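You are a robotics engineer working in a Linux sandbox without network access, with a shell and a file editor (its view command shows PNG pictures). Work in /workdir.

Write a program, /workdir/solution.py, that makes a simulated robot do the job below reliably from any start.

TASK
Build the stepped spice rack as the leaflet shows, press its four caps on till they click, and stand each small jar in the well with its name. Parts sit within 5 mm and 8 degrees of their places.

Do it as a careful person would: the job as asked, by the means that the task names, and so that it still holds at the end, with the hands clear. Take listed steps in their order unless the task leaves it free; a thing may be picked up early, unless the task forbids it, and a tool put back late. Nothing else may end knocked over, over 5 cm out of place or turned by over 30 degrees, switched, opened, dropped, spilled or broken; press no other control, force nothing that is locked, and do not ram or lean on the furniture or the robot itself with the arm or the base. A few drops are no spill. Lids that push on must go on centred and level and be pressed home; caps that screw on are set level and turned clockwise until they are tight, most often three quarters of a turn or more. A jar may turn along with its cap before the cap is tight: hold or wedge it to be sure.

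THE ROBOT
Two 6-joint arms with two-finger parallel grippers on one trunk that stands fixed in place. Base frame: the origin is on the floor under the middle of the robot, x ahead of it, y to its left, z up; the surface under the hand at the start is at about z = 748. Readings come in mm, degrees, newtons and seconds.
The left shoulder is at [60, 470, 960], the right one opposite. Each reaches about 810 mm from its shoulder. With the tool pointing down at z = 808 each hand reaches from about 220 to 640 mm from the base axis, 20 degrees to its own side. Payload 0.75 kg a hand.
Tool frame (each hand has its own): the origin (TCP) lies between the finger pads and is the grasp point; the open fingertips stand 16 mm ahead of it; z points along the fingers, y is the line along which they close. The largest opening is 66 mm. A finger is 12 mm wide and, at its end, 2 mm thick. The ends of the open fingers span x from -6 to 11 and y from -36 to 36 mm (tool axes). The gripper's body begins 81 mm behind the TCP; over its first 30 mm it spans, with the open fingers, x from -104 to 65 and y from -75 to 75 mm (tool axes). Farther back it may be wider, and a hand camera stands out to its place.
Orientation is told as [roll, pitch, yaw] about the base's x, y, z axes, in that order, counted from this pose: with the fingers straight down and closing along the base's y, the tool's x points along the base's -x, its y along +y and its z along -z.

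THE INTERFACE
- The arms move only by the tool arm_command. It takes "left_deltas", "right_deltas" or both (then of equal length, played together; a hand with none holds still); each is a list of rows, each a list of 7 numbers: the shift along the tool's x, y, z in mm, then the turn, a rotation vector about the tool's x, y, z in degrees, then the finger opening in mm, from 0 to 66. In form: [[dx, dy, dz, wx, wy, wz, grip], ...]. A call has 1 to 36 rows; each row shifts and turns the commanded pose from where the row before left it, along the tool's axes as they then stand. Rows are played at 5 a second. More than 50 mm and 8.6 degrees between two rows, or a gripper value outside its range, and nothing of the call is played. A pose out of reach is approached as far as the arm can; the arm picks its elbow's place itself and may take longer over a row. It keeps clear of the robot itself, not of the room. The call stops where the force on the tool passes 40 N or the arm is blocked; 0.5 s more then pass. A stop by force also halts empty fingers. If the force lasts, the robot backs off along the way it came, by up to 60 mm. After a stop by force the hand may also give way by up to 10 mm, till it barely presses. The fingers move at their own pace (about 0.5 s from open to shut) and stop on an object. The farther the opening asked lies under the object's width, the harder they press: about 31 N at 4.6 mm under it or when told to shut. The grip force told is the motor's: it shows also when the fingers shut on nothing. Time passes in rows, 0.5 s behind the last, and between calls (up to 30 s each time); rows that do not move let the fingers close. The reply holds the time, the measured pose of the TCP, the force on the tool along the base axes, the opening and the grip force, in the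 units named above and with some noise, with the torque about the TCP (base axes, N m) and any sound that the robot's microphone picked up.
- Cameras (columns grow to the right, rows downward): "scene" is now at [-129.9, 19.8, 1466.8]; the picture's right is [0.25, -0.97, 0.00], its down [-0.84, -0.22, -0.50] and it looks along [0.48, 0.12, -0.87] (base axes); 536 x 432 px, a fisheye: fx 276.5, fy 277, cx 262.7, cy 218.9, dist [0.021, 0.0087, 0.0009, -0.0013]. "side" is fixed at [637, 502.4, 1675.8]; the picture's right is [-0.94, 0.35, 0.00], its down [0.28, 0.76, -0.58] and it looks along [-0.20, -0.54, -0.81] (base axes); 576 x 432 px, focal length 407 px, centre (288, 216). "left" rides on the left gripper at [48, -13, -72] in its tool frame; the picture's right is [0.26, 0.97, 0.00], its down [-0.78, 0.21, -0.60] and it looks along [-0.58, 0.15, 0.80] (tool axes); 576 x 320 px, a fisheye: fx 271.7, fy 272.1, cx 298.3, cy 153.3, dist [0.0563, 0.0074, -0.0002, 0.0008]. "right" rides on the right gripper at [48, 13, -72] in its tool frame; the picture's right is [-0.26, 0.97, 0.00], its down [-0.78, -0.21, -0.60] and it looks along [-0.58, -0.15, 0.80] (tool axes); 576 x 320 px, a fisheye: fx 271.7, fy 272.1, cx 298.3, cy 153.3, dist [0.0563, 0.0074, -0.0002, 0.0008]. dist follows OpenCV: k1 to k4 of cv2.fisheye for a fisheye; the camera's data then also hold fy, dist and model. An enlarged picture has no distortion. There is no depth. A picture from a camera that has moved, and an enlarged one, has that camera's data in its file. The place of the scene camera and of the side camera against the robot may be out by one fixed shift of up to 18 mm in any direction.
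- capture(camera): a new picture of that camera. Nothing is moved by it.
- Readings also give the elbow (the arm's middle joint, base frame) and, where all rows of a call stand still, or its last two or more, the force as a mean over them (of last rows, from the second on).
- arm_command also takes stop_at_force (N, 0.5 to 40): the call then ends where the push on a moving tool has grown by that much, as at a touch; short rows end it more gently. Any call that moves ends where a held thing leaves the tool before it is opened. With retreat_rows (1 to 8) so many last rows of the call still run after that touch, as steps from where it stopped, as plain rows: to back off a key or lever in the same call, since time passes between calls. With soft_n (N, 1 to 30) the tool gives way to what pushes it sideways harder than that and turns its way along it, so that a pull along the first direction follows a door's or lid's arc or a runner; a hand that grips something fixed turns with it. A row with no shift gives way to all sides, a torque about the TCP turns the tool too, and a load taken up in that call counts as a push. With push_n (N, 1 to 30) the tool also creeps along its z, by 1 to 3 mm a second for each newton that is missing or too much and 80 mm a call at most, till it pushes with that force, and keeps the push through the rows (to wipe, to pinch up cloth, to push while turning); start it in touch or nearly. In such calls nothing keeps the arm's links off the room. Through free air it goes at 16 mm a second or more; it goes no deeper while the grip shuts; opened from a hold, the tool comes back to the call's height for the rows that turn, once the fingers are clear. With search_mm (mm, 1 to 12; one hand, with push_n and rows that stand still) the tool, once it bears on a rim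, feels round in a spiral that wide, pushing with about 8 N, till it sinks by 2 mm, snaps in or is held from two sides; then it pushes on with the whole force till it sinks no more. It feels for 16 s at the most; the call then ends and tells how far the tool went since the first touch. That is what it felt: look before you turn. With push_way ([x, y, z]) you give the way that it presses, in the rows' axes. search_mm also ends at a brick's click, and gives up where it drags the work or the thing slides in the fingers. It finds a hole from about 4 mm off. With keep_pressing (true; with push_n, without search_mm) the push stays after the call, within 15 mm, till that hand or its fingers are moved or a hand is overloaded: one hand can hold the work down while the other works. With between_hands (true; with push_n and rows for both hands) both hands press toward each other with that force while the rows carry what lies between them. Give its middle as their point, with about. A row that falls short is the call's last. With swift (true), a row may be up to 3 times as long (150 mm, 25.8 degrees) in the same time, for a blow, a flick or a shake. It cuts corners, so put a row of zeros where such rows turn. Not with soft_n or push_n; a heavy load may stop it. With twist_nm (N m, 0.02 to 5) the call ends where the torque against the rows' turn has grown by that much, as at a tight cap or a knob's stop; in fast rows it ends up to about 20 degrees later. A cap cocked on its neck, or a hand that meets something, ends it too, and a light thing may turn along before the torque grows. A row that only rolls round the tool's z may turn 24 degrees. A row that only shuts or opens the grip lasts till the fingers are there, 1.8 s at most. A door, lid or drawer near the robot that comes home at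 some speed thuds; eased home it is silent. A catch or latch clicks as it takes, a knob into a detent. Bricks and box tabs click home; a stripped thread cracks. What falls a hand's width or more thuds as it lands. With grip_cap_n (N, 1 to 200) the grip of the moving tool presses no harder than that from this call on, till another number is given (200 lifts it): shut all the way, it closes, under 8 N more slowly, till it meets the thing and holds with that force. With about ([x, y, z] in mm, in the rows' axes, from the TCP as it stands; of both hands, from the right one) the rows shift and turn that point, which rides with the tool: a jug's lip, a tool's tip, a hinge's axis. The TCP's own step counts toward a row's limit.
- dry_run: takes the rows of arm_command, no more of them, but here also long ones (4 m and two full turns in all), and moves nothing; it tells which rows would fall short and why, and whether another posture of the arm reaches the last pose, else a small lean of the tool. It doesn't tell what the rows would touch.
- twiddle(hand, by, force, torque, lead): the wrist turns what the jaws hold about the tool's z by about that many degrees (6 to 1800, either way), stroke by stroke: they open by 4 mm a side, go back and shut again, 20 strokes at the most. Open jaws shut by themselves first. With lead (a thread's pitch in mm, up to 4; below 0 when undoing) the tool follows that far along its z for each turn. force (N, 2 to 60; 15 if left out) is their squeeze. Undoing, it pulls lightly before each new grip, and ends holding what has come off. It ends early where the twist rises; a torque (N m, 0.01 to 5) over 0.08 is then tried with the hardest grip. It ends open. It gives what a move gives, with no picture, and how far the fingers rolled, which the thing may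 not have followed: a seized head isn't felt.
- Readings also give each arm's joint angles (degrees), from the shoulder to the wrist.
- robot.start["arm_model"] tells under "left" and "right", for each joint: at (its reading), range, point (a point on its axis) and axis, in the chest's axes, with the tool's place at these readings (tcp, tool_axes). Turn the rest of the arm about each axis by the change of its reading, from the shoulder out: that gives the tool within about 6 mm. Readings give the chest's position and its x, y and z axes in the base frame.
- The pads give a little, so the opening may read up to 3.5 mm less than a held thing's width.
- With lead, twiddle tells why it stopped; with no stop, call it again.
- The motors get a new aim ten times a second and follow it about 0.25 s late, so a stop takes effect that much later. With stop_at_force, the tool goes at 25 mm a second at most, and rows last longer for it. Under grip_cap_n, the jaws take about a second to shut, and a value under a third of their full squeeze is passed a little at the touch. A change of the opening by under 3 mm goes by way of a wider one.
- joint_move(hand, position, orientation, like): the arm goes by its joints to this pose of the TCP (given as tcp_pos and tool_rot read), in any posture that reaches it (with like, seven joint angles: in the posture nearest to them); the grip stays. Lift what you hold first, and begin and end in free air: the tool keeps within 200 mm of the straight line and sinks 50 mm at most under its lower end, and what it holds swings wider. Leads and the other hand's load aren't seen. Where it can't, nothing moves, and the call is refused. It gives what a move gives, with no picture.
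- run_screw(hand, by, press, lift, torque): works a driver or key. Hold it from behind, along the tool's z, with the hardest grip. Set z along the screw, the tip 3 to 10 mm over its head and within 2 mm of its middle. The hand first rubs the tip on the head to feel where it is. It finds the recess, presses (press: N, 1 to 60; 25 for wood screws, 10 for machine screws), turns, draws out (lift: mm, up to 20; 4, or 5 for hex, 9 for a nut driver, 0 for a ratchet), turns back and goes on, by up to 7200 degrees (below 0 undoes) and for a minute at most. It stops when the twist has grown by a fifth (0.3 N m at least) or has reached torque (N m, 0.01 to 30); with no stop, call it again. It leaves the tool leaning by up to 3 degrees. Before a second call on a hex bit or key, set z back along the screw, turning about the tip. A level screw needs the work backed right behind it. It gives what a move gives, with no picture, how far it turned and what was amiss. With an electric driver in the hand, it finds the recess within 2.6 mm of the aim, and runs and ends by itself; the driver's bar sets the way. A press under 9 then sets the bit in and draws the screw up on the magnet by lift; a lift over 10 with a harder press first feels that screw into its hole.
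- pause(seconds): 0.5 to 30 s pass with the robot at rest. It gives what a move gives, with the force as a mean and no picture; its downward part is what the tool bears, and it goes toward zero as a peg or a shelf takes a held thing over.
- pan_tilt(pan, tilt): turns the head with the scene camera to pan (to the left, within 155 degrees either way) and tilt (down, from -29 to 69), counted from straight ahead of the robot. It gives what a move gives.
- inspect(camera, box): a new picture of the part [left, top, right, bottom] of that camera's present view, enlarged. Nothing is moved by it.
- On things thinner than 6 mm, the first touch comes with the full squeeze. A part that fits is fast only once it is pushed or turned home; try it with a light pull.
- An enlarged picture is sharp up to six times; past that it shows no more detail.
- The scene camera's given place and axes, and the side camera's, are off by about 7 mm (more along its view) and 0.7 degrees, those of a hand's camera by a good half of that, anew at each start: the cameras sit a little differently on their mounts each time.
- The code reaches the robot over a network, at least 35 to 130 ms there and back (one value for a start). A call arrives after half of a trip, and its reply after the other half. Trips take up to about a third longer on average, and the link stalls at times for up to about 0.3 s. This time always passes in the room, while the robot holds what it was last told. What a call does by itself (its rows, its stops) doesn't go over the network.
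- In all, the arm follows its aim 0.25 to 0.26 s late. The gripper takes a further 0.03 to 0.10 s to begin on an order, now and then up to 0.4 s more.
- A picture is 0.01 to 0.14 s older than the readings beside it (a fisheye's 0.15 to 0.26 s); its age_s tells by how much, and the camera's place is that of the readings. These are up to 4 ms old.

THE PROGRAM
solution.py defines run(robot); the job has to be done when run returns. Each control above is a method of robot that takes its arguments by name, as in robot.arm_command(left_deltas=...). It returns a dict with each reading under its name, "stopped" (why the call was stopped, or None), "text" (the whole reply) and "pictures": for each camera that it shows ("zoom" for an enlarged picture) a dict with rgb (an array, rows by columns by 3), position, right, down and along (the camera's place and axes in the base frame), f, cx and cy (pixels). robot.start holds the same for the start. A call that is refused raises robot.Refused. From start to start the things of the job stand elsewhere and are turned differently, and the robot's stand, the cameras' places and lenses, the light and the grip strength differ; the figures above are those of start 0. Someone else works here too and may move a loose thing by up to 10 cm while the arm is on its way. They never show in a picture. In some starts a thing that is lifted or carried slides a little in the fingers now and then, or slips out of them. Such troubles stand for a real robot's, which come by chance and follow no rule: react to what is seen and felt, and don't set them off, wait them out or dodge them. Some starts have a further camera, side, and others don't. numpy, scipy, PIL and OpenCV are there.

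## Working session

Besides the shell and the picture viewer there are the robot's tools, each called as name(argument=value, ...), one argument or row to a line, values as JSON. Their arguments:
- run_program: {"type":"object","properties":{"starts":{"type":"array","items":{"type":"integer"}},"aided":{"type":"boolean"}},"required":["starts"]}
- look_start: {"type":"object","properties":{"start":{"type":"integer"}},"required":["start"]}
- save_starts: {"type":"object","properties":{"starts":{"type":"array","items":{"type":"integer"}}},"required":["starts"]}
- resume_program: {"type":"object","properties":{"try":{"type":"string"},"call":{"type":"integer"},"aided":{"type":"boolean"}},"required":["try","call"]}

Start 0 reads:
time_s: 0.0
left_tcp_pos: [288.0, 9.8, 1040.0]
left_tool_rot: [0.9, 0.4, -0.3]
left_wrist_force: [-0.8, -1.3, -0.8]
left_wrist_torque: [0.05, 0.0, -0.01]
left_width: 66.1
left_finger_force: 0.1
left_joint angles: [63.7, 36.4, 0.0, 39.4, 0.0, 105.2, 63.3]
left_elbow: [159.4, 267.6, 1163.3]
right_tcp_pos: [434.3, -366.5, 1028.9]
right_tool_rot: [-0.3, 0.9, 0.1]
right_wrist_force: [-0.2, 0.6, 0.4]
right_wrist_torque: [0.0, 0.04, 0.0]
right_width: 65.8
right_finger_force: 0.1
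right_joint angles: [15.5, 6.4, 0.0, 88.0, -0.1, 86.6, 15.3]
right_elbow: [150.8, -444.5, 1251.2]
chest position: [0.2, -0.0, 960.0]
chest axes: [[1.0, 0.0, 0.0], [0.0, 1.0, 0.0], [0.0, 0.0, 1.0]]
head pan, tilt: [14.5, 60.1]
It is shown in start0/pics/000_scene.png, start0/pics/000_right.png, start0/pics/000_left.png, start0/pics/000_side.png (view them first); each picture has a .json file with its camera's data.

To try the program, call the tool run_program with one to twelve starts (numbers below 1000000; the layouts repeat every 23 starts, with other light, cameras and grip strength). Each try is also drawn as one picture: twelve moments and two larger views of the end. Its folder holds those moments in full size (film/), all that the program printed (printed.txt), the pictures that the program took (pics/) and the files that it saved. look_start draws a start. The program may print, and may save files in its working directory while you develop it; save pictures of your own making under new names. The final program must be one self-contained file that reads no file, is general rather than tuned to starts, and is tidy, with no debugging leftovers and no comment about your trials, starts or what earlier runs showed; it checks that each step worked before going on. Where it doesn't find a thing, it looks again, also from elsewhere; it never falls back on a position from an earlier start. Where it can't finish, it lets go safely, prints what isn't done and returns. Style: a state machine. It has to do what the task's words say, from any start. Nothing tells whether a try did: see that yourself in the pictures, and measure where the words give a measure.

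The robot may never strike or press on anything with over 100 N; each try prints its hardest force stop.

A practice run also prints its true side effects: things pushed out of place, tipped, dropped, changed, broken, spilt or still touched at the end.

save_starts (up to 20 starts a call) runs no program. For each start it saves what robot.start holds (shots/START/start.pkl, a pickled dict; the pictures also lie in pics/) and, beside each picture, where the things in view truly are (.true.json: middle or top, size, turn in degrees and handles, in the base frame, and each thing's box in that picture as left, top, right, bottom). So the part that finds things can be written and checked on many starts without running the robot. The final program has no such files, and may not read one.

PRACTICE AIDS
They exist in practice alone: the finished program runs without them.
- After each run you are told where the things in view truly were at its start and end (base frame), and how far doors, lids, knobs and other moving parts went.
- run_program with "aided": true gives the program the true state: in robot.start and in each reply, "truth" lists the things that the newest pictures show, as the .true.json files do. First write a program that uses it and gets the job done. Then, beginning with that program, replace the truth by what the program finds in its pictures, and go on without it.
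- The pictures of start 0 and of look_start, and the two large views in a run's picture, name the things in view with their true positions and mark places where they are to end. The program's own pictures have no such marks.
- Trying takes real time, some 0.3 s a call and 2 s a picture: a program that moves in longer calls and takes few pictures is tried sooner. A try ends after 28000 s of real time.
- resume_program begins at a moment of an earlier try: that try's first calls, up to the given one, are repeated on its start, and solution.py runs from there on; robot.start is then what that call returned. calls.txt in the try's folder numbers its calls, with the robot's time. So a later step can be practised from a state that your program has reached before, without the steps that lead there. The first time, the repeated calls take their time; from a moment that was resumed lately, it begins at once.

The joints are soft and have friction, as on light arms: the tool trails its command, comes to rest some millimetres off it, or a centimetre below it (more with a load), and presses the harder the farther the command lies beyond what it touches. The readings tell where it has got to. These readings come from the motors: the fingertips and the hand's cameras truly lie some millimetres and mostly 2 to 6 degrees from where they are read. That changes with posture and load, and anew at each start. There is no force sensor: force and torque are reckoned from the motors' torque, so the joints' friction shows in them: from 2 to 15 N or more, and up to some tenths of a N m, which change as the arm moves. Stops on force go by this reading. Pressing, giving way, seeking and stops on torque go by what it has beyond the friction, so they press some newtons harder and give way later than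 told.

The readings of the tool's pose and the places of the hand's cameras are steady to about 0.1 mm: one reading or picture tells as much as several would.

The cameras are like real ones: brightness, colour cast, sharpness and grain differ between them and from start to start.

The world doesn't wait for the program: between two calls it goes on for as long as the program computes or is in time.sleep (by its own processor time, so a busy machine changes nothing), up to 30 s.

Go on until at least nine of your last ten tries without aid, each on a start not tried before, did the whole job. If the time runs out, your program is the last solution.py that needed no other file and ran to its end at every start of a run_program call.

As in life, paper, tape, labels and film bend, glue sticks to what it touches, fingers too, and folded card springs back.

```bash
cd /workdir; ls -laR . | head -50; for f in start0/pics/*.json; do echo $f; cat $f; echo; done; nproc; free -g; python3 -V; pip list 2>/dev/null
```

```text
.:
total 16
drwxr-xr-x  4 agent agent 4096 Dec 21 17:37 .
drwxr-xr-x 22 root  root  4096 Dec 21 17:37 ..
drwxr-xr-x  2 agent agent 4096 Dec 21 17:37 pics
drwxr-xr-x  3 agent agent 4096 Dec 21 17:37 start0

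./pics:
total 8
drwxr-xr-x 2 agent agent 4096 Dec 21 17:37 .
drwxr-xr-x 4 agent agent 4096 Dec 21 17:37 ..

./start0:
total 12
drwxr-xr-x 3 agent agent 4096 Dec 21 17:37 .
drwxr-xr-x 4 agent agent 4096 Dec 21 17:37 ..
drwxr-xr-x 2 agent agent 4096 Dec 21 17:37 pics

./start0/pics:
total 1256
drwxr-xr-x 2 agent agent   4096 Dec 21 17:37 .
drwxr-xr-x 3 agent agent   4096 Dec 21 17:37 ..
-rw-r--r-- 1 agent agent    270 Jan  1  1970 000_left.json
-rw-r--r-- 1 agent agent 281362 Jan  1  1970 000_left.png
-rw-r--r-- 1 agent agent    274 Jan  1  1970 000_right.json
-rw-r--r-- 1 agent agent 245453 Jan  1  1970 000_right.png
-rw-r--r-- 1 agent agent    270 Jan  1  1970 000_scene.json
-rw-r--r-- 1 agent agent 332547 Jan  1  1970 000_scene.png
-rw-r--r-- 1 agent agent    194 Jan  1  1970 000_side.json
-rw-r--r-- 1 agent agent 394940 Jan  1  1970 000_side.png
start0/pics/000_left.json
{"position": [240.0, -3.2, 1111.7], "right": [-0.2503, 0.968, 0.0154], "down": [0.7809, 0.1924, 0.5942], "along": [0.5723, 0.1607, -0.8041], "f": 271.7, "cx": 298.3, "cy": 153.3, "fy": 272.1, "dist": [0.0563, 0.0074, -0.0002, 0.0008], "model": "fisheye", "age_s": 0.223}
start0/pics/000_right.json
{"position": [387.7, -353.5, 1102.8], "right": [0.2549, 0.9669, -0.0109], "down": [0.7848, -0.2003, 0.5865], "along": [0.5648, -0.158, -0.8099], "f": 271.7, "cx": 298.3, "cy": 153.3, "fy": 272.1, "dist": [0.0563, 0.0074, -0.0002, 0.0008], "model": "fisheye", "age_s": 0.225}
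start0/pics/000_scene.json
{"position": [-129.9, 19.8, 1466.8], "right": [0.2498, -0.9683, 0.0], "down": [-0.8397, -0.2166, -0.498], "along": [0.4822, 0.1244, -0.8672], "f": 276.5, "cx": 262.7, "cy": 218.9, "fy": 277.0, "dist": [0.021, 0.0087, 0.0009, -0.0013], "model": "fisheye", "age_s": 0.181}
start0/pics/000_side.json
{"position": [637.0, 502.4, 1675.8], "right": [-0.9384, 0.3456, 0.0], "down": [0.2815, 0.7644, -0.58], "along": [-0.2005, -0.5443, -0.8146], "f": 407.4, "cx": 288.0, "cy": 216.0, "age_s": 0.111}
2
               total        used        free      shared  buff/cache   available
Mem:               3           0           3           0           0           3
Swap:              0           0           0
Python 3.13.15
```

View /workdir/start0/pics/000_scene.png

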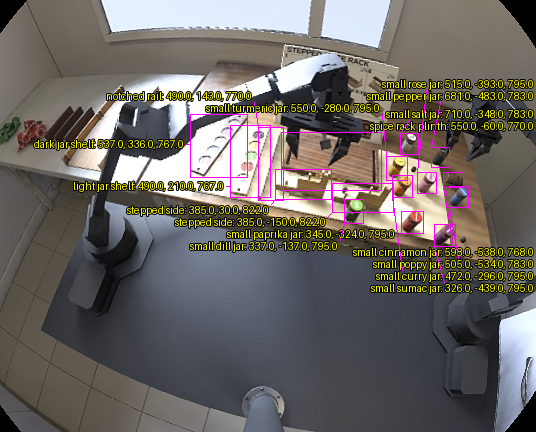

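View /workdir/start0/pics/000_right.png

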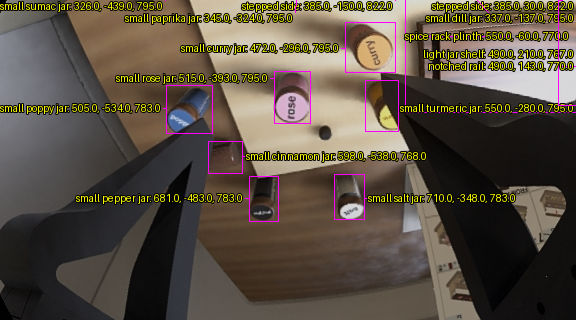

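View /workdir/start0/pics/000_left.png

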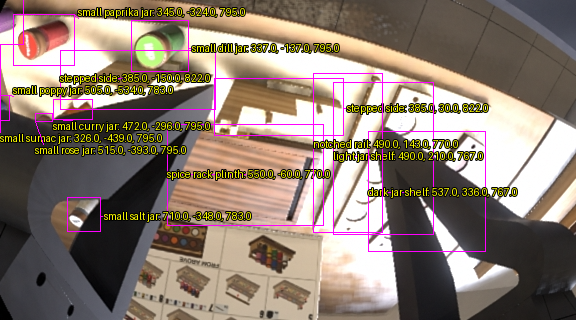

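View /workdir/start0/pics/000_side.png

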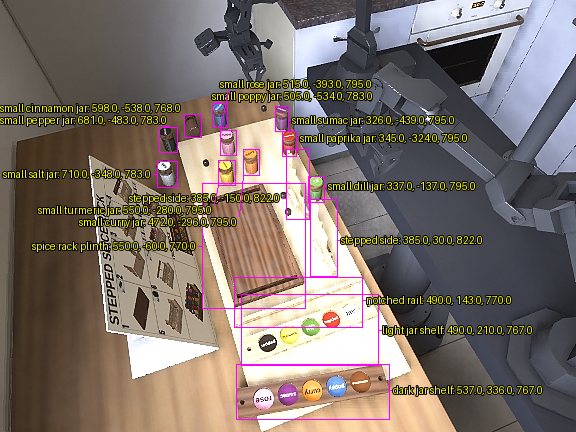

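save_starts(
  starts=[0,1,2,3,4,5,6,7,8,9,10,11],
)

```text
shots/0: start.pkl, pics/000_scene.true.json, pics/000_right.true.json, pics/000_left.true.json, pics/000_side.true.json
shots/1: start.pkl, pics/000_scene.true.json, pics/000_right.true.json, pics/000_left.true.json, pics/000_side.true.json
shots/2: start.pkl, pics/000_scene.true.json, pics/000_right.true.json, pics/000_left.true.json, pics/000_side.true.json
shots/3: start.pkl, pics/000_scene.true.json, pics/000_right.true.json, pics/000_left.true.json, pics/000_side.true.json
shots/4: start.pkl, pics/000_scene.true.json, pics/000_right.true.json, pics/000_left.true.json, pics/000_side.true.json
shots/5: start.pkl, pics/000_scene.true.json, pics/000_right.true.json, pics/000_left.true.json, pics/000_side.true.json
shots/6: start.pkl, pics/000_scene.true.json, pics/000_right.true.json, pics/000_left.true.json, pics/000_side.true.json
shots/7: start.pkl, pics/000_scene.true.json, pics/000_right.true.json, pics/000_left.true.json, pics/000_side.true.json
shots/8: start.pkl, pics/000_scene.true.json, pics/000_right.true.json, pics/000_left.true.json, pics/000_side.true.json
shots/9: start.pkl, pics/000_scene.true.json, pics/000_right.true.json, pics/000_left.true.json, pics/000_side.true.json
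shots/10: start.pkl, pics/000_scene.true.json, pics/000_right.true.json, pics/000_left.true.json, pics/000_side.true.json
shots/11: start.pkl, pics/000_scene.true.json, pics/000_right.true.json, pics/000_left.true.json, pics/000_side.true.json
```

look_start(
  start=1,
)

```text
time_s: 0.0
left_tcp_pos: [385.3, 160.1, 974.4]
left_tool_rot: [0.7, 0.6, -0.2]
left_wrist_force: [-0.2, 0.3, 0.3]
left_wrist_torque: [0.03, 0.01, 0.0]
left_width: 66.0
left_finger_force: 0.1
left_joint angles: [43.7, 19.6, 0.0, 79.7, 0.0, 81.6, 43.5]
left_elbow: [172.5, 362.8, 1222.1]
right_tcp_pos: [314.4, -160.5, 1034.4]
right_tool_rot: [-0.6, 0.6, 0.2]
right_wrist_force: [-0.4, 0.1, -0.3]
right_wrist_torque: [0.03, -0.01, 0.0]
right_width: 66.2
right_finger_force: 0.0
right_joint angles: [50.5, 8.6, 0.0, 84.0, 0.1, 88.2, 50.3]
right_elbow: [123.4, -386.9, 1248.9]
chest position: [-0.0, 0.0, 959.9]
chest axes: [[1.0, 0.0, 0.0], [0.0, 1.0, 0.0], [0.0, 0.0, 1.0]]
head pan, tilt: [-14.9, 40.0]
pictures: runs/002_start1/pics/000_scene.png, runs/002_start1/pics/000_right.png, runs/002_start1/pics/000_left.png, runs/002_start1/pics/000_side.png
```

```bash
cd /workdir; ls -R shots/0 runs; python3 -c "
import json
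for c in ['scene','side','left','right']:
    d=json.load(open('shots/0/pics/000_%s.true.json'%c))
    print(c)
    if isinstance(d,dict):
        for k,v in d.items():
            if isinstance(v,list):
                print(k)
                for x in v: print('   ',x)
            else: print(k,v)
    else:
        for x in d: print(x)
"; python3 -c "
import pickle
d=pickle.load(open('/workdir/shots/0/start.pkl','rb'))
for k,v in d.items():
    if k=='pictures':
        for c,p in v.items(): print(c,{a:(b if a!='rgb' else b.shape) for a,b in p.items()})
    else: print(k,v)
"; python3 -c "
import numpy,scipy,PIL,cv2;print(numpy.__version__,scipy.__version__,PIL.__version__,cv2.__version__)
import importlib
for m in ['matplotlib','torch','sklearn','skimage','numba','mujoco']:
    try: importlib.import_module(m); print(m,'ok')
    except Exception as e: print(m,'no')
"; which gcc g++ cc; fc-list | head; find / -name "*.ttf" 2>/dev/null | head
```

```text
runs:
002_start1

runs/002_start1:
pics

runs/002_start1/pics:
000_left.json
000_left.png
000_right.json
000_right.png
000_scene.json
000_scene.png
000_side.json
000_side.png

shots/0:
pics
start.pkl

shots/0/pics:
000_left.json
000_left.png
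000_left.true.json
000_right.json
000_right.png
000_right.true.json
000_scene.json
000_scene.png
000_scene.true.json
000_side.json
000_side.png
000_side.true.json
scene
time_s 0.0
things
    {'name': 'spice rack plinth', 'centre': [550.0, -60.0, 770.0], 'size': [324.0, 176.0, 20.0], 'yaw': -90.0, 'tilt': 0, 'foot_top_z': [760.0, 780.0], 'box': [281, 132, 381, 190]}
    {'name': 'stepped side', 'centre': [385.0, 30.0, 822.0], 'size': [10.0, 150.0, 125.0], 'yaw': 180.0, 'tilt': 0, 'foot_top_z': [760.0, 885.0], 'box': [275, 169, 331, 199]}
    {'name': 'stepped side', 'centre': [385.0, -150.0, 822.0], 'size': [10.0, 150.0, 125.0], 'yaw': 180.0, 'tilt': 0, 'foot_top_z': [760.0, 885.0], 'box': [332, 183, 393, 212]}
    {'name': 'small salt jar', 'centre': [710.0, -348.0, 783.0], 'size': [40.0, 40.0, 70.0], 'yaw': -72.0, 'tilt': 0, 'foot_top_z': [748.0, 818.0], 'box': [400, 133, 418, 154]}
    {'name': 'small paprika jar', 'centre': [345.0, -324.0, 795.0], 'size': [40.0, 40.0, 70.0], 'yaw': -6.0, 'tilt': 0, 'foot_top_z': [760.0, 830.0], 'box': [401, 211, 423, 233]}
    {'name': 'small dill jar', 'centre': [337.0, -137.0, 795.0], 'size': [40.0, 40.0, 70.0], 'yaw': -169.0, 'tilt': 0, 'foot_top_z': [760.0, 830.0], 'box': [344, 199, 363, 223]}
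    {'name': 'small turmeric jar', 'centre': [550.0, -280.0, 795.0], 'size': [40.0, 40.0, 70.0], 'yaw': -81.0, 'tilt': 0, 'foot_top_z': [760.0, 830.0], 'box': [386, 156, 407, 180]}
    {'name': 'small pepper jar', 'centre': [681.0, -483.0, 783.0], 'size': [40.0, 40.0, 70.0], 'yaw': -95.0, 'tilt': 0, 'foot_top_z': [748.0, 818.0], 'box': [431, 147, 449, 167]}
    {'name': 'light jar shelf', 'centre': [490.0, 210.0, 767.0], 'size': [312.0, 56.0, 14.0], 'yaw': 0.0, 'tilt': 0, 'foot_top_z': [760.0, 774.0], 'box': [230, 125, 270, 197]}
    {'name': 'small cinnamon jar', 'centre': [598.0, -538.0, 768.0], 'size': [40.0, 40.0, 70.0], 'yaw': -180.0, 'tilt': 90, 'foot_top_z': [744.0, 791.0], 'box': [443, 172, 463, 187]}
    {'name': 'small poppy jar', 'centre': [505.0, -534.0, 783.0], 'size': [40.0, 40.0, 70.0], 'yaw': 42.0, 'tilt': 0, 'foot_top_z': [748.0, 818.0], 'box': [449, 186, 468, 207]}
    {'name': 'small curry jar', 'centre': [472.0, -296.0, 795.0], 'size': [40.0, 40.0, 70.0], 'yaw': -166.0, 'tilt': 0, 'foot_top_z': [760.0, 830.0], 'box': [392, 175, 412, 197]}
    {'name': 'small sumac jar', 'centre': [326.0, -439.0, 795.0], 'size': [40.0, 40.0, 70.0], 'yaw': 131.0, 'tilt': 0, 'foot_top_z': [760.0, 830.0], 'box': [434, 224, 455, 246]}
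    {'name': 'small rose jar', 'centre': [515.0, -393.0, 795.0], 'size': [40.0, 40.0, 70.0], 'yaw': 163.0, 'tilt': 0, 'foot_top_z': [760.0, 830.0], 'box': [417, 172, 436, 193]}
    {'name': 'dark jar shelf', 'centre': [537.0, 336.0, 767.0], 'size': [312.0, 56.0, 14.0], 'yaw': -11.0, 'tilt': 0, 'foot_top_z': [760.0, 774.0], 'box': [190, 114, 247, 177]}
    {'name': 'notched rail', 'centre': [490.0, 143.0, 770.0], 'size': [316.0, 10.0, 20.0], 'yaw': 0.0, 'tilt': 0, 'foot_top_z': [760.0, 780.0], 'box': [258, 127, 283, 200]}
side
time_s 0.0
things
    {'name': 'spice rack plinth', 'centre': [550.0, -60.0, 770.0], 'size': [324.0, 176.0, 20.0], 'yaw': -90.0, 'tilt': 0, 'foot_top_z': [760.0, 780.0], 'box': [202, 183, 305, 308]}
    {'name': 'stepped side', 'centre': [385.0, 30.0, 822.0], 'size': [10.0, 150.0, 125.0], 'yaw': 180.0, 'tilt': 0, 'foot_top_z': [760.0, 885.0], 'box': [310, 199, 337, 276]}
    {'name': 'stepped side', 'centre': [385.0, -150.0, 822.0], 'size': [10.0, 150.0, 125.0], 'yaw': 180.0, 'tilt': 0, 'foot_top_z': [760.0, 885.0], 'box': [286, 149, 309, 219]}
    {'name': 'small salt jar', 'centre': [710.0, -348.0, 783.0], 'size': [40.0, 40.0, 70.0], 'yaw': -72.0, 'tilt': 0, 'foot_top_z': [748.0, 818.0], 'box': [157, 161, 177, 187]}
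    {'name': 'small paprika jar', 'centre': [345.0, -324.0, 795.0], 'size': [40.0, 40.0, 70.0], 'yaw': -6.0, 'tilt': 0, 'foot_top_z': [760.0, 830.0], 'box': [282, 131, 296, 156]}
    {'name': 'small dill jar', 'centre': [337.0, -137.0, 795.0], 'size': [40.0, 40.0, 70.0], 'yaw': -169.0, 'tilt': 0, 'foot_top_z': [760.0, 830.0], 'box': [308, 176, 324, 202]}
    {'name': 'small turmeric jar', 'centre': [550.0, -280.0, 795.0], 'size': [40.0, 40.0, 70.0], 'yaw': -81.0, 'tilt': 0, 'foot_top_z': [760.0, 830.0], 'box': [218, 160, 235, 185]}
    {'name': 'small pepper jar', 'centre': [681.0, -483.0, 783.0], 'size': [40.0, 40.0, 70.0], 'yaw': -95.0, 'tilt': 0, 'foot_top_z': [748.0, 818.0], 'box': [159, 127, 177, 152]}
    {'name': 'light jar shelf', 'centre': [490.0, 210.0, 767.0], 'size': [312.0, 56.0, 14.0], 'yaw': 0.0, 'tilt': 0, 'foot_top_z': [760.0, 774.0], 'box': [241, 294, 378, 365]}
    {'name': 'small cinnamon jar', 'centre': [598.0, -538.0, 768.0], 'size': [40.0, 40.0, 70.0], 'yaw': -180.0, 'tilt': 90, 'foot_top_z': [744.0, 791.0], 'box': [184, 114, 201, 137]}
    {'name': 'small poppy jar', 'centre': [505.0, -534.0, 783.0], 'size': [40.0, 40.0, 70.0], 'yaw': 42.0, 'tilt': 0, 'foot_top_z': [748.0, 818.0], 'box': [212, 103, 227, 127]}
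    {'name': 'small curry jar', 'centre': [472.0, -296.0, 795.0], 'size': [40.0, 40.0, 70.0], 'yaw': -166.0, 'tilt': 0, 'foot_top_z': [760.0, 830.0], 'box': [243, 149, 259, 175]}
    {'name': 'small sumac jar', 'centre': [326.0, -439.0, 795.0], 'size': [40.0, 40.0, 70.0], 'yaw': 131.0, 'tilt': 0, 'foot_top_z': [760.0, 830.0], 'box': [275, 106, 288, 131]}
    {'name': 'small rose jar', 'centre': [515.0, -393.0, 795.0], 'size': [40.0, 40.0, 70.0], 'yaw': 163.0, 'tilt': 0, 'foot_top_z': [760.0, 830.0], 'box': [220, 130, 236, 155]}
    {'name': 'dark jar shelf', 'centre': [537.0, 336.0, 767.0], 'size': [312.0, 56.0, 14.0], 'yaw': -11.0, 'tilt': 0, 'foot_top_z': [760.0, 774.0], 'box': [236, 364, 389, 419]}
    {'name': 'notched rail', 'centre': [490.0, 143.0, 770.0], 'size': [316.0, 10.0, 20.0], 'yaw': 0.0, 'tilt': 0, 'foot_top_z': [760.0, 780.0], 'box': [234, 277, 362, 327]}
left
time_s 0.0
things
    {'name': 'spice rack plinth', 'centre': [550.0, -60.0, 770.0], 'size': [324.0, 176.0, 20.0], 'yaw': -90.0, 'tilt': 0, 'foot_top_z': [760.0, 780.0], 'box': [167, 124, 323, 225]}
    {'name': 'stepped side', 'centre': [385.0, 30.0, 822.0], 'size': [10.0, 150.0, 125.0], 'yaw': 180.0, 'tilt': 0, 'foot_top_z': [760.0, 885.0], 'box': [214, 78, 343, 135]}
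    {'name': 'stepped side', 'centre': [385.0, -150.0, 822.0], 'size': [10.0, 150.0, 125.0], 'yaw': 180.0, 'tilt': 0, 'foot_top_z': [760.0, 885.0], 'box': [60, 50, 215, 109]}
    {'name': 'small salt jar', 'centre': [710.0, -348.0, 783.0], 'size': [40.0, 40.0, 70.0], 'yaw': -72.0, 'tilt': 0, 'foot_top_z': [748.0, 818.0], 'box': [67, 197, 100, 231]}
    {'name': 'small paprika jar', 'centre': [345.0, -324.0, 795.0], 'size': [40.0, 40.0, 70.0], 'yaw': -6.0, 'tilt': 0, 'foot_top_z': [760.0, 830.0], 'box': [13, 14, 74, 65]}
    {'name': 'small dill jar', 'centre': [337.0, -137.0, 795.0], 'size': [40.0, 40.0, 70.0], 'yaw': -169.0, 'tilt': 0, 'foot_top_z': [760.0, 830.0], 'box': [131, 20, 188, 71]}
    {'name': 'small turmeric jar', 'centre': [550.0, -280.0, 795.0], 'size': [40.0, 40.0, 70.0], 'yaw': -81.0, 'tilt': 0, 'foot_top_z': [760.0, 830.0]}
    {'name': 'small pepper jar', 'centre': [681.0, -483.0, 783.0], 'size': [40.0, 40.0, 70.0], 'yaw': -95.0, 'tilt': 0, 'foot_top_z': [748.0, 818.0]}
    {'name': 'light jar shelf', 'centre': [490.0, 210.0, 767.0], 'size': [312.0, 56.0, 14.0], 'yaw': 0.0, 'tilt': 0, 'foot_top_z': [760.0, 774.0], 'box': [333, 82, 433, 234]}
    {'name': 'small cinnamon jar', 'centre': [598.0, -538.0, 768.0], 'size': [40.0, 40.0, 70.0], 'yaw': -180.0, 'tilt': 90, 'foot_top_z': [744.0, 791.0]}
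    {'name': 'small poppy jar', 'centre': [505.0, -534.0, 783.0], 'size': [40.0, 40.0, 70.0], 'yaw': 42.0, 'tilt': 0, 'foot_top_z': [748.0, 818.0], 'box': [-30, 95, 9, 120]}
    {'name': 'small curry jar', 'centre': [472.0, -296.0, 795.0], 'size': [40.0, 40.0, 70.0], 'yaw': -166.0, 'tilt': 0, 'foot_top_z': [760.0, 830.0], 'box': [53, 99, 92, 119]}
    {'name': 'small sumac jar', 'centre': [326.0, -439.0, 795.0], 'size': [40.0, 40.0, 70.0], 'yaw': 131.0, 'tilt': 0, 'foot_top_z': [760.0, 830.0], 'box': [-26, -6, 23, 44]}
    {'name': 'small rose jar', 'centre': [515.0, -393.0, 795.0], 'size': [40.0, 40.0, 70.0], 'yaw': 163.0, 'tilt': 0, 'foot_top_z': [760.0, 830.0], 'box': [35, 113, 52, 121]}
    {'name': 'dark jar shelf', 'centre': [537.0, 336.0, 767.0], 'size': [312.0, 56.0, 14.0], 'yaw': -11.0, 'tilt': 0, 'foot_top_z': [760.0, 774.0], 'box': [368, 131, 485, 251]}
    {'name': 'notched rail', 'centre': [490.0, 143.0, 770.0], 'size': [316.0, 10.0, 20.0], 'yaw': 0.0, 'tilt': 0, 'foot_top_z': [760.0, 780.0], 'box': [313, 73, 382, 232]}
right
time_s 0.0
things
    {'name': 'spice rack plinth', 'centre': [550.0, -60.0, 770.0], 'size': [324.0, 176.0, 20.0], 'yaw': -90.0, 'tilt': 0, 'foot_top_z': [760.0, 780.0], 'box': [405, -43, 617, 112]}
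    {'name': 'stepped side', 'centre': [385.0, 30.0, 822.0], 'size': [10.0, 150.0, 125.0], 'yaw': 180.0, 'tilt': 0, 'foot_top_z': [760.0, 885.0], 'box': [514, -83, 610, -5]}
    {'name': 'stepped side', 'centre': [385.0, -150.0, 822.0], 'size': [10.0, 150.0, 125.0], 'yaw': 180.0, 'tilt': 0, 'foot_top_z': [760.0, 885.0], 'box': [399, -81, 539, -5]}
    {'name': 'small salt jar', 'centre': [710.0, -348.0, 783.0], 'size': [40.0, 40.0, 70.0], 'yaw': -72.0, 'tilt': 0, 'foot_top_z': [748.0, 818.0], 'box': [334, 174, 364, 219]}
    {'name': 'small paprika jar', 'centre': [345.0, -324.0, 795.0], 'size': [40.0, 40.0, 70.0], 'yaw': -6.0, 'tilt': 0, 'foot_top_z': [760.0, 830.0], 'box': [299, -95, 347, -44]}
    {'name': 'small dill jar', 'centre': [337.0, -137.0, 795.0], 'size': [40.0, 40.0, 70.0], 'yaw': -169.0, 'tilt': 0, 'foot_top_z': [760.0, 830.0], 'box': [437, -133, 539, -44]}
    {'name': 'small turmeric jar', 'centre': [550.0, -280.0, 795.0], 'size': [40.0, 40.0, 70.0], 'yaw': -81.0, 'tilt': 0, 'foot_top_z': [760.0, 830.0], 'box': [365, 80, 398, 131]}
    {'name': 'small pepper jar', 'centre': [681.0, -483.0, 783.0], 'size': [40.0, 40.0, 70.0], 'yaw': -95.0, 'tilt': 0, 'foot_top_z': [748.0, 818.0], 'box': [249, 176, 278, 221]}
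    {'name': 'light jar shelf', 'centre': [490.0, 210.0, 767.0], 'size': [312.0, 56.0, 14.0], 'yaw': 0.0, 'tilt': 0, 'foot_top_z': [760.0, 774.0], 'box': [586, 8, 630, 98]}
    {'name': 'small cinnamon jar', 'centre': [598.0, -538.0, 768.0], 'size': [40.0, 40.0, 70.0], 'yaw': -180.0, 'tilt': 90, 'foot_top_z': [744.0, 791.0], 'box': [208, 141, 242, 173]}
    {'name': 'small poppy jar', 'centre': [505.0, -534.0, 783.0], 'size': [40.0, 40.0, 70.0], 'yaw': 42.0, 'tilt': 0, 'foot_top_z': [748.0, 818.0], 'box': [166, 85, 212, 133]}
    {'name': 'small curry jar', 'centre': [472.0, -296.0, 795.0], 'size': [40.0, 40.0, 70.0], 'yaw': -166.0, 'tilt': 0, 'foot_top_z': [760.0, 830.0], 'box': [345, 22, 395, 72]}
    {'name': 'small sumac jar', 'centre': [326.0, -439.0, 795.0], 'size': [40.0, 40.0, 70.0], 'yaw': 131.0, 'tilt': 0, 'foot_top_z': [760.0, 830.0], 'box': [168, -83, 236, -27]}
    {'name': 'small rose jar', 'centre': [515.0, -393.0, 795.0], 'size': [40.0, 40.0, 70.0], 'yaw': 163.0, 'tilt': 0, 'foot_top_z': [760.0, 830.0], 'box': [274, 71, 310, 123]}
    {'name': 'dark jar shelf', 'centre': [537.0, 336.0, 767.0], 'size': [312.0, 56.0, 14.0], 'yaw': -11.0, 'tilt': 0, 'foot_top_z': [760.0, 774.0]}
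    {'name': 'notched rail', 'centre': [490.0, 143.0, 770.0], 'size': [316.0, 10.0, 20.0], 'yaw': 0.0, 'tilt': 0, 'foot_top_z': [760.0, 780.0], 'box': [558, -37, 631, 105]}
stopped None
text time_s: 0.0
left_tcp_pos: [288.0, 9.8, 1040.0]
left_tool_rot: [0.9, 0.4, -0.3]
left_wrist_force: [-0.8, -1.3, -0.8]
left_wrist_torque: [0.05, 0.0, -0.01]
left_width: 66.1
left_finger_force: 0.1
left_joint angles: [63.7, 36.4, 0.0, 39.4, 0.0, 105.2, 63.3]
left_elbow: [159.4, 267.6, 1163.3]
right_tcp_pos: [434.3, -366.5, 1028.9]
right_tool_rot: [-0.3, 0.9, 0.1]
right_wrist_force: [-0.2, 0.6, 0.4]
right_wrist_torque: [0.0, 0.04, 0.0]
right_width: 65.8
right_finger_force: 0.1
right_joint angles: [15.5, 6.4, 0.0, 88.0, -0.1, 86.6, 15.3]
right_elbow: [150.8, -444.5, 1251.2]
chest position: [0.2, -0.0, 960.0]
chest axes: [[1.0, 0.0, 0.0], [0.0, 1.0, 0.0], [0.0, 0.0, 1.0]]
head pan, tilt: [14.5, 60.1]
time_s 0.0
left_tcp_pos [288.0, 9.8, 1040.0]
left_tool_rot [0.9, 0.4, -0.3]
left_wrist_force [-0.8, -1.3, -0.8]
left_wrist_torque [0.05, 0.0, -0.01]
left_width 66.1
left_finger_force 0.1
left_joint angles [63.7, 36.4, 0.0, 39.4, 0.0, 105.2, 63.3]
left_elbow [159.4, 267.6, 1163.3]
right_tcp_pos [434.3, -366.5, 1028.9]
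right_tool_rot [-0.3, 0.9, 0.1]
right_wrist_force [-0.2, 0.6, 0.4]
right_wrist_torque [0.0, 0.04, 0.0]
right_width 65.8
right_finger_force 0.1
right_joint angles [15.5, 6.4, 0.0, 88.0, -0.1, 86.6, 15.3]
right_elbow [150.8, -444.5, 1251.2]
chest position [0.2, -0.0, 960.0]
chest axes [[1.0, 0.0, 0.0], [0.0, 1.0, 0.0], [0.0, 0.0, 1.0]]
head pan, tilt [14.5, 60.1]
scene {'position': array([-129.9,   19.8, 1466.8]), 'right': array([ 0.2498, -0.9683,  0.    ]), 'down': array([-0.8397, -0.2166, -0.498 ]), 'along': array([ 0.4822,  0.1244, -0.8672]), 'f': 276.5, 'cx': 262.7, 'cy': 218.9, 'fy': 277.0, 'dist': array([ 0.021 ,  0.0087,  0.0009, -0.0013]), 'model': 'fisheye', 'age_s': 0.181, 'rgb': (432, 536, 3)}
right {'position': array([ 387.7, -353.5, 1102.8]), 'right': array([ 0.2549,  0.9669, -0.0109]), 'down': array([ 0.7848, -0.2003,  0.5865]), 'along': array([ 0.5648, -0.158 , -0.8099]), 'f': 271.7, 'cx': 298.3, 'cy': 153.3, 'fy': 272.1, 'dist': array([ 0.0563,  0.0074, -0.0002,  0.0008]), 'model': 'fisheye', 'age_s': 0.225, 'rgb': (320, 576, 3)}
left {'position': array([ 240. ,   -3.2, 1111.7]), 'right': array([-0.2503,  0.968 ,  0.0154]), 'down': array([0.7809, 0.1924, 0.5942]), 'along': array([ 0.5723,  0.1607, -0.8041]), 'f': 271.7, 'cx': 298.3, 'cy': 153.3, 'fy': 272.1, 'dist': array([ 0.0563,  0.0074, -0.0002,  0.0008]), 'model': 'fisheye', 'age_s': 0.223, 'rgb': (320, 576, 3)}
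side {'position': array([ 637. ,  502.4, 1675.8]), 'right': array([-0.9384,  0.3456,  0.    ]), 'down': array([ 0.2815,  0.7644, -0.58  ]), 'along': array([-0.2005, -0.5443, -0.8146]), 'f': 407.4, 'cx': 288.0, 'cy': 216.0, 'age_s': 0.111, 'rgb': (432, 576, 3)}
arm_model {'left': {'at': [63.67, 36.44, 0.0, 39.36, -0.01, 105.21, 63.33], 'range': [[-175.0, 175.0], [-104.0, 70.0], [0.0, 0.0], [2.0, 178.0], [-175.0, 175.0], [-105.0, 126.0], [-175.0, 175.0]], 'point': [[60.0, 470.0, -48.0], [60.0, 470.0, 0.0], [60.0, 470.0, 0.0], [160.3, 267.4, 206.0], [246.3, 93.6, 255.1], [289.3, 6.7, 279.6], [288.5, 8.4, 174.9]], 'axis': [[0.0, 0.0, -1.0], [0.8962, 0.4436, 0.0], [0.0, 0.0, 0.0], [0.8962, 0.4436, 0.0], [-0.43, 0.8689, -0.2453], [0.8962, 0.4436, 0.0002], [0.0076, -0.0158, 0.9998]], 'slides': [False, False, False, False, False, False, False], 'tcp': [287.8, 9.9, 79.9], 'tool_axes': [[-1.0, 0.0051, 0.0069], [0.0052, 0.9999, 0.0158], [-0.0068, 0.0158, -0.9999]]}, 'right': {'at': [15.47, 6.39, 0.0, 87.96, -0.06, 86.6, 15.34], 'range': [[-175.0, 175.0], [-104.0, 70.0], [0.0, 0.0], [2.0, 178.0], [-175.0, 175.0], [-105.0, 126.0], [-175.0, 175.0]], 'point': [[60.0, -470.0, -48.1], [60.0, -470.0, 0.0], [60.0, -470.0, 0.0], [149.2, -445.3, 291.5], [341.4, -392.1, 276.3], [437.5, -365.5, 268.7], [435.9, -366.1, 164.0]], 'axis': [[0.0, 0.0, 1.0], [-0.2667, 0.9638, 0.0], [0.0, 0.0, 0.0], [-0.2667, 0.9638, 0.0], [0.961, 0.2659, -0.076], [-0.2667, 0.9638, -0.001], [-0.0158, -0.0054, -0.9999]], 'slides': [False, False, False, False, False, False, False], 'tcp': [434.5, -366.6, 69.0], 'tool_axes': [[-0.9999, -0.0015, 0.0151], [-0.0016, 1.0, -0.0054], [-0.015, -0.0054, -0.9999]]}}
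2.3.5 1.16.1 12.3.0 4.12.0
matplotlib no
torch no
sklearn no
skimage no
numba no
mujoco ok
which: no g++ in (/usr/local/sbin:/usr/local/bin:/usr/sbin:/usr/bin:/sbin:/bin)
which: no cc in (/usr/local/sbin:/usr/local/bin:/usr/sbin:/usr/bin:/sbin:/bin)
bash: fc-list: command not found
```

View /workdir/runs/002_start1/pics/000_scene.png

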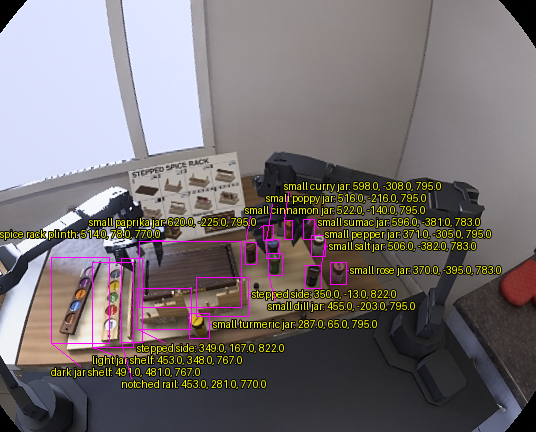

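View /workdir/runs/002_start1/pics/000_side.png

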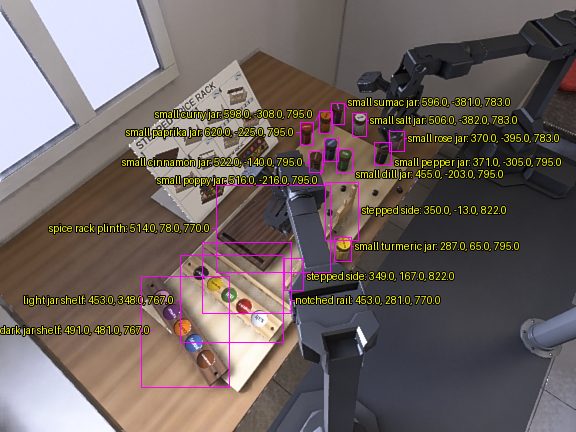

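save_starts(
  starts=[12,13,14,15,16,17,18,19,20,21,22],
)

```text
shots/12: start.pkl, pics/000_scene.true.json, pics/000_right.true.json, pics/000_left.true.json, pics/000_side.true.json
shots/13: start.pkl, pics/000_scene.true.json, pics/000_right.true.json, pics/000_left.true.json, pics/000_side.true.json
shots/14: start.pkl, pics/000_scene.true.json, pics/000_right.true.json, pics/000_left.true.json, pics/000_side.true.json
shots/15: start.pkl, pics/000_scene.true.json, pics/000_right.true.json, pics/000_left.true.json, pics/000_side.true.json
shots/16: start.pkl, pics/000_scene.true.json, pics/000_right.true.json, pics/000_left.true.json, pics/000_side.true.json
shots/17: start.pkl, pics/000_scene.true.json, pics/000_right.true.json, pics/000_left.true.json, pics/000_side.true.json
shots/18: start.pkl, pics/000_scene.true.json, pics/000_right.true.json, pics/000_left.true.json, pics/000_side.true.json
shots/19: start.pkl, pics/000_scene.true.json, pics/000_right.true.json, pics/000_left.true.json, pics/000_side.true.json
shots/20: start.pkl, pics/000_scene.true.json, pics/000_right.true.json, pics/000_left.true.json, pics/000_side.true.json
shots/21: start.pkl, pics/000_scene.true.json, pics/000_right.true.json, pics/000_left.true.json, pics/000_side.true.json
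shots/22: start.pkl, pics/000_scene.true.json, pics/000_right.true.json, pics/000_left.true.json, pics/000_side.true.json
```

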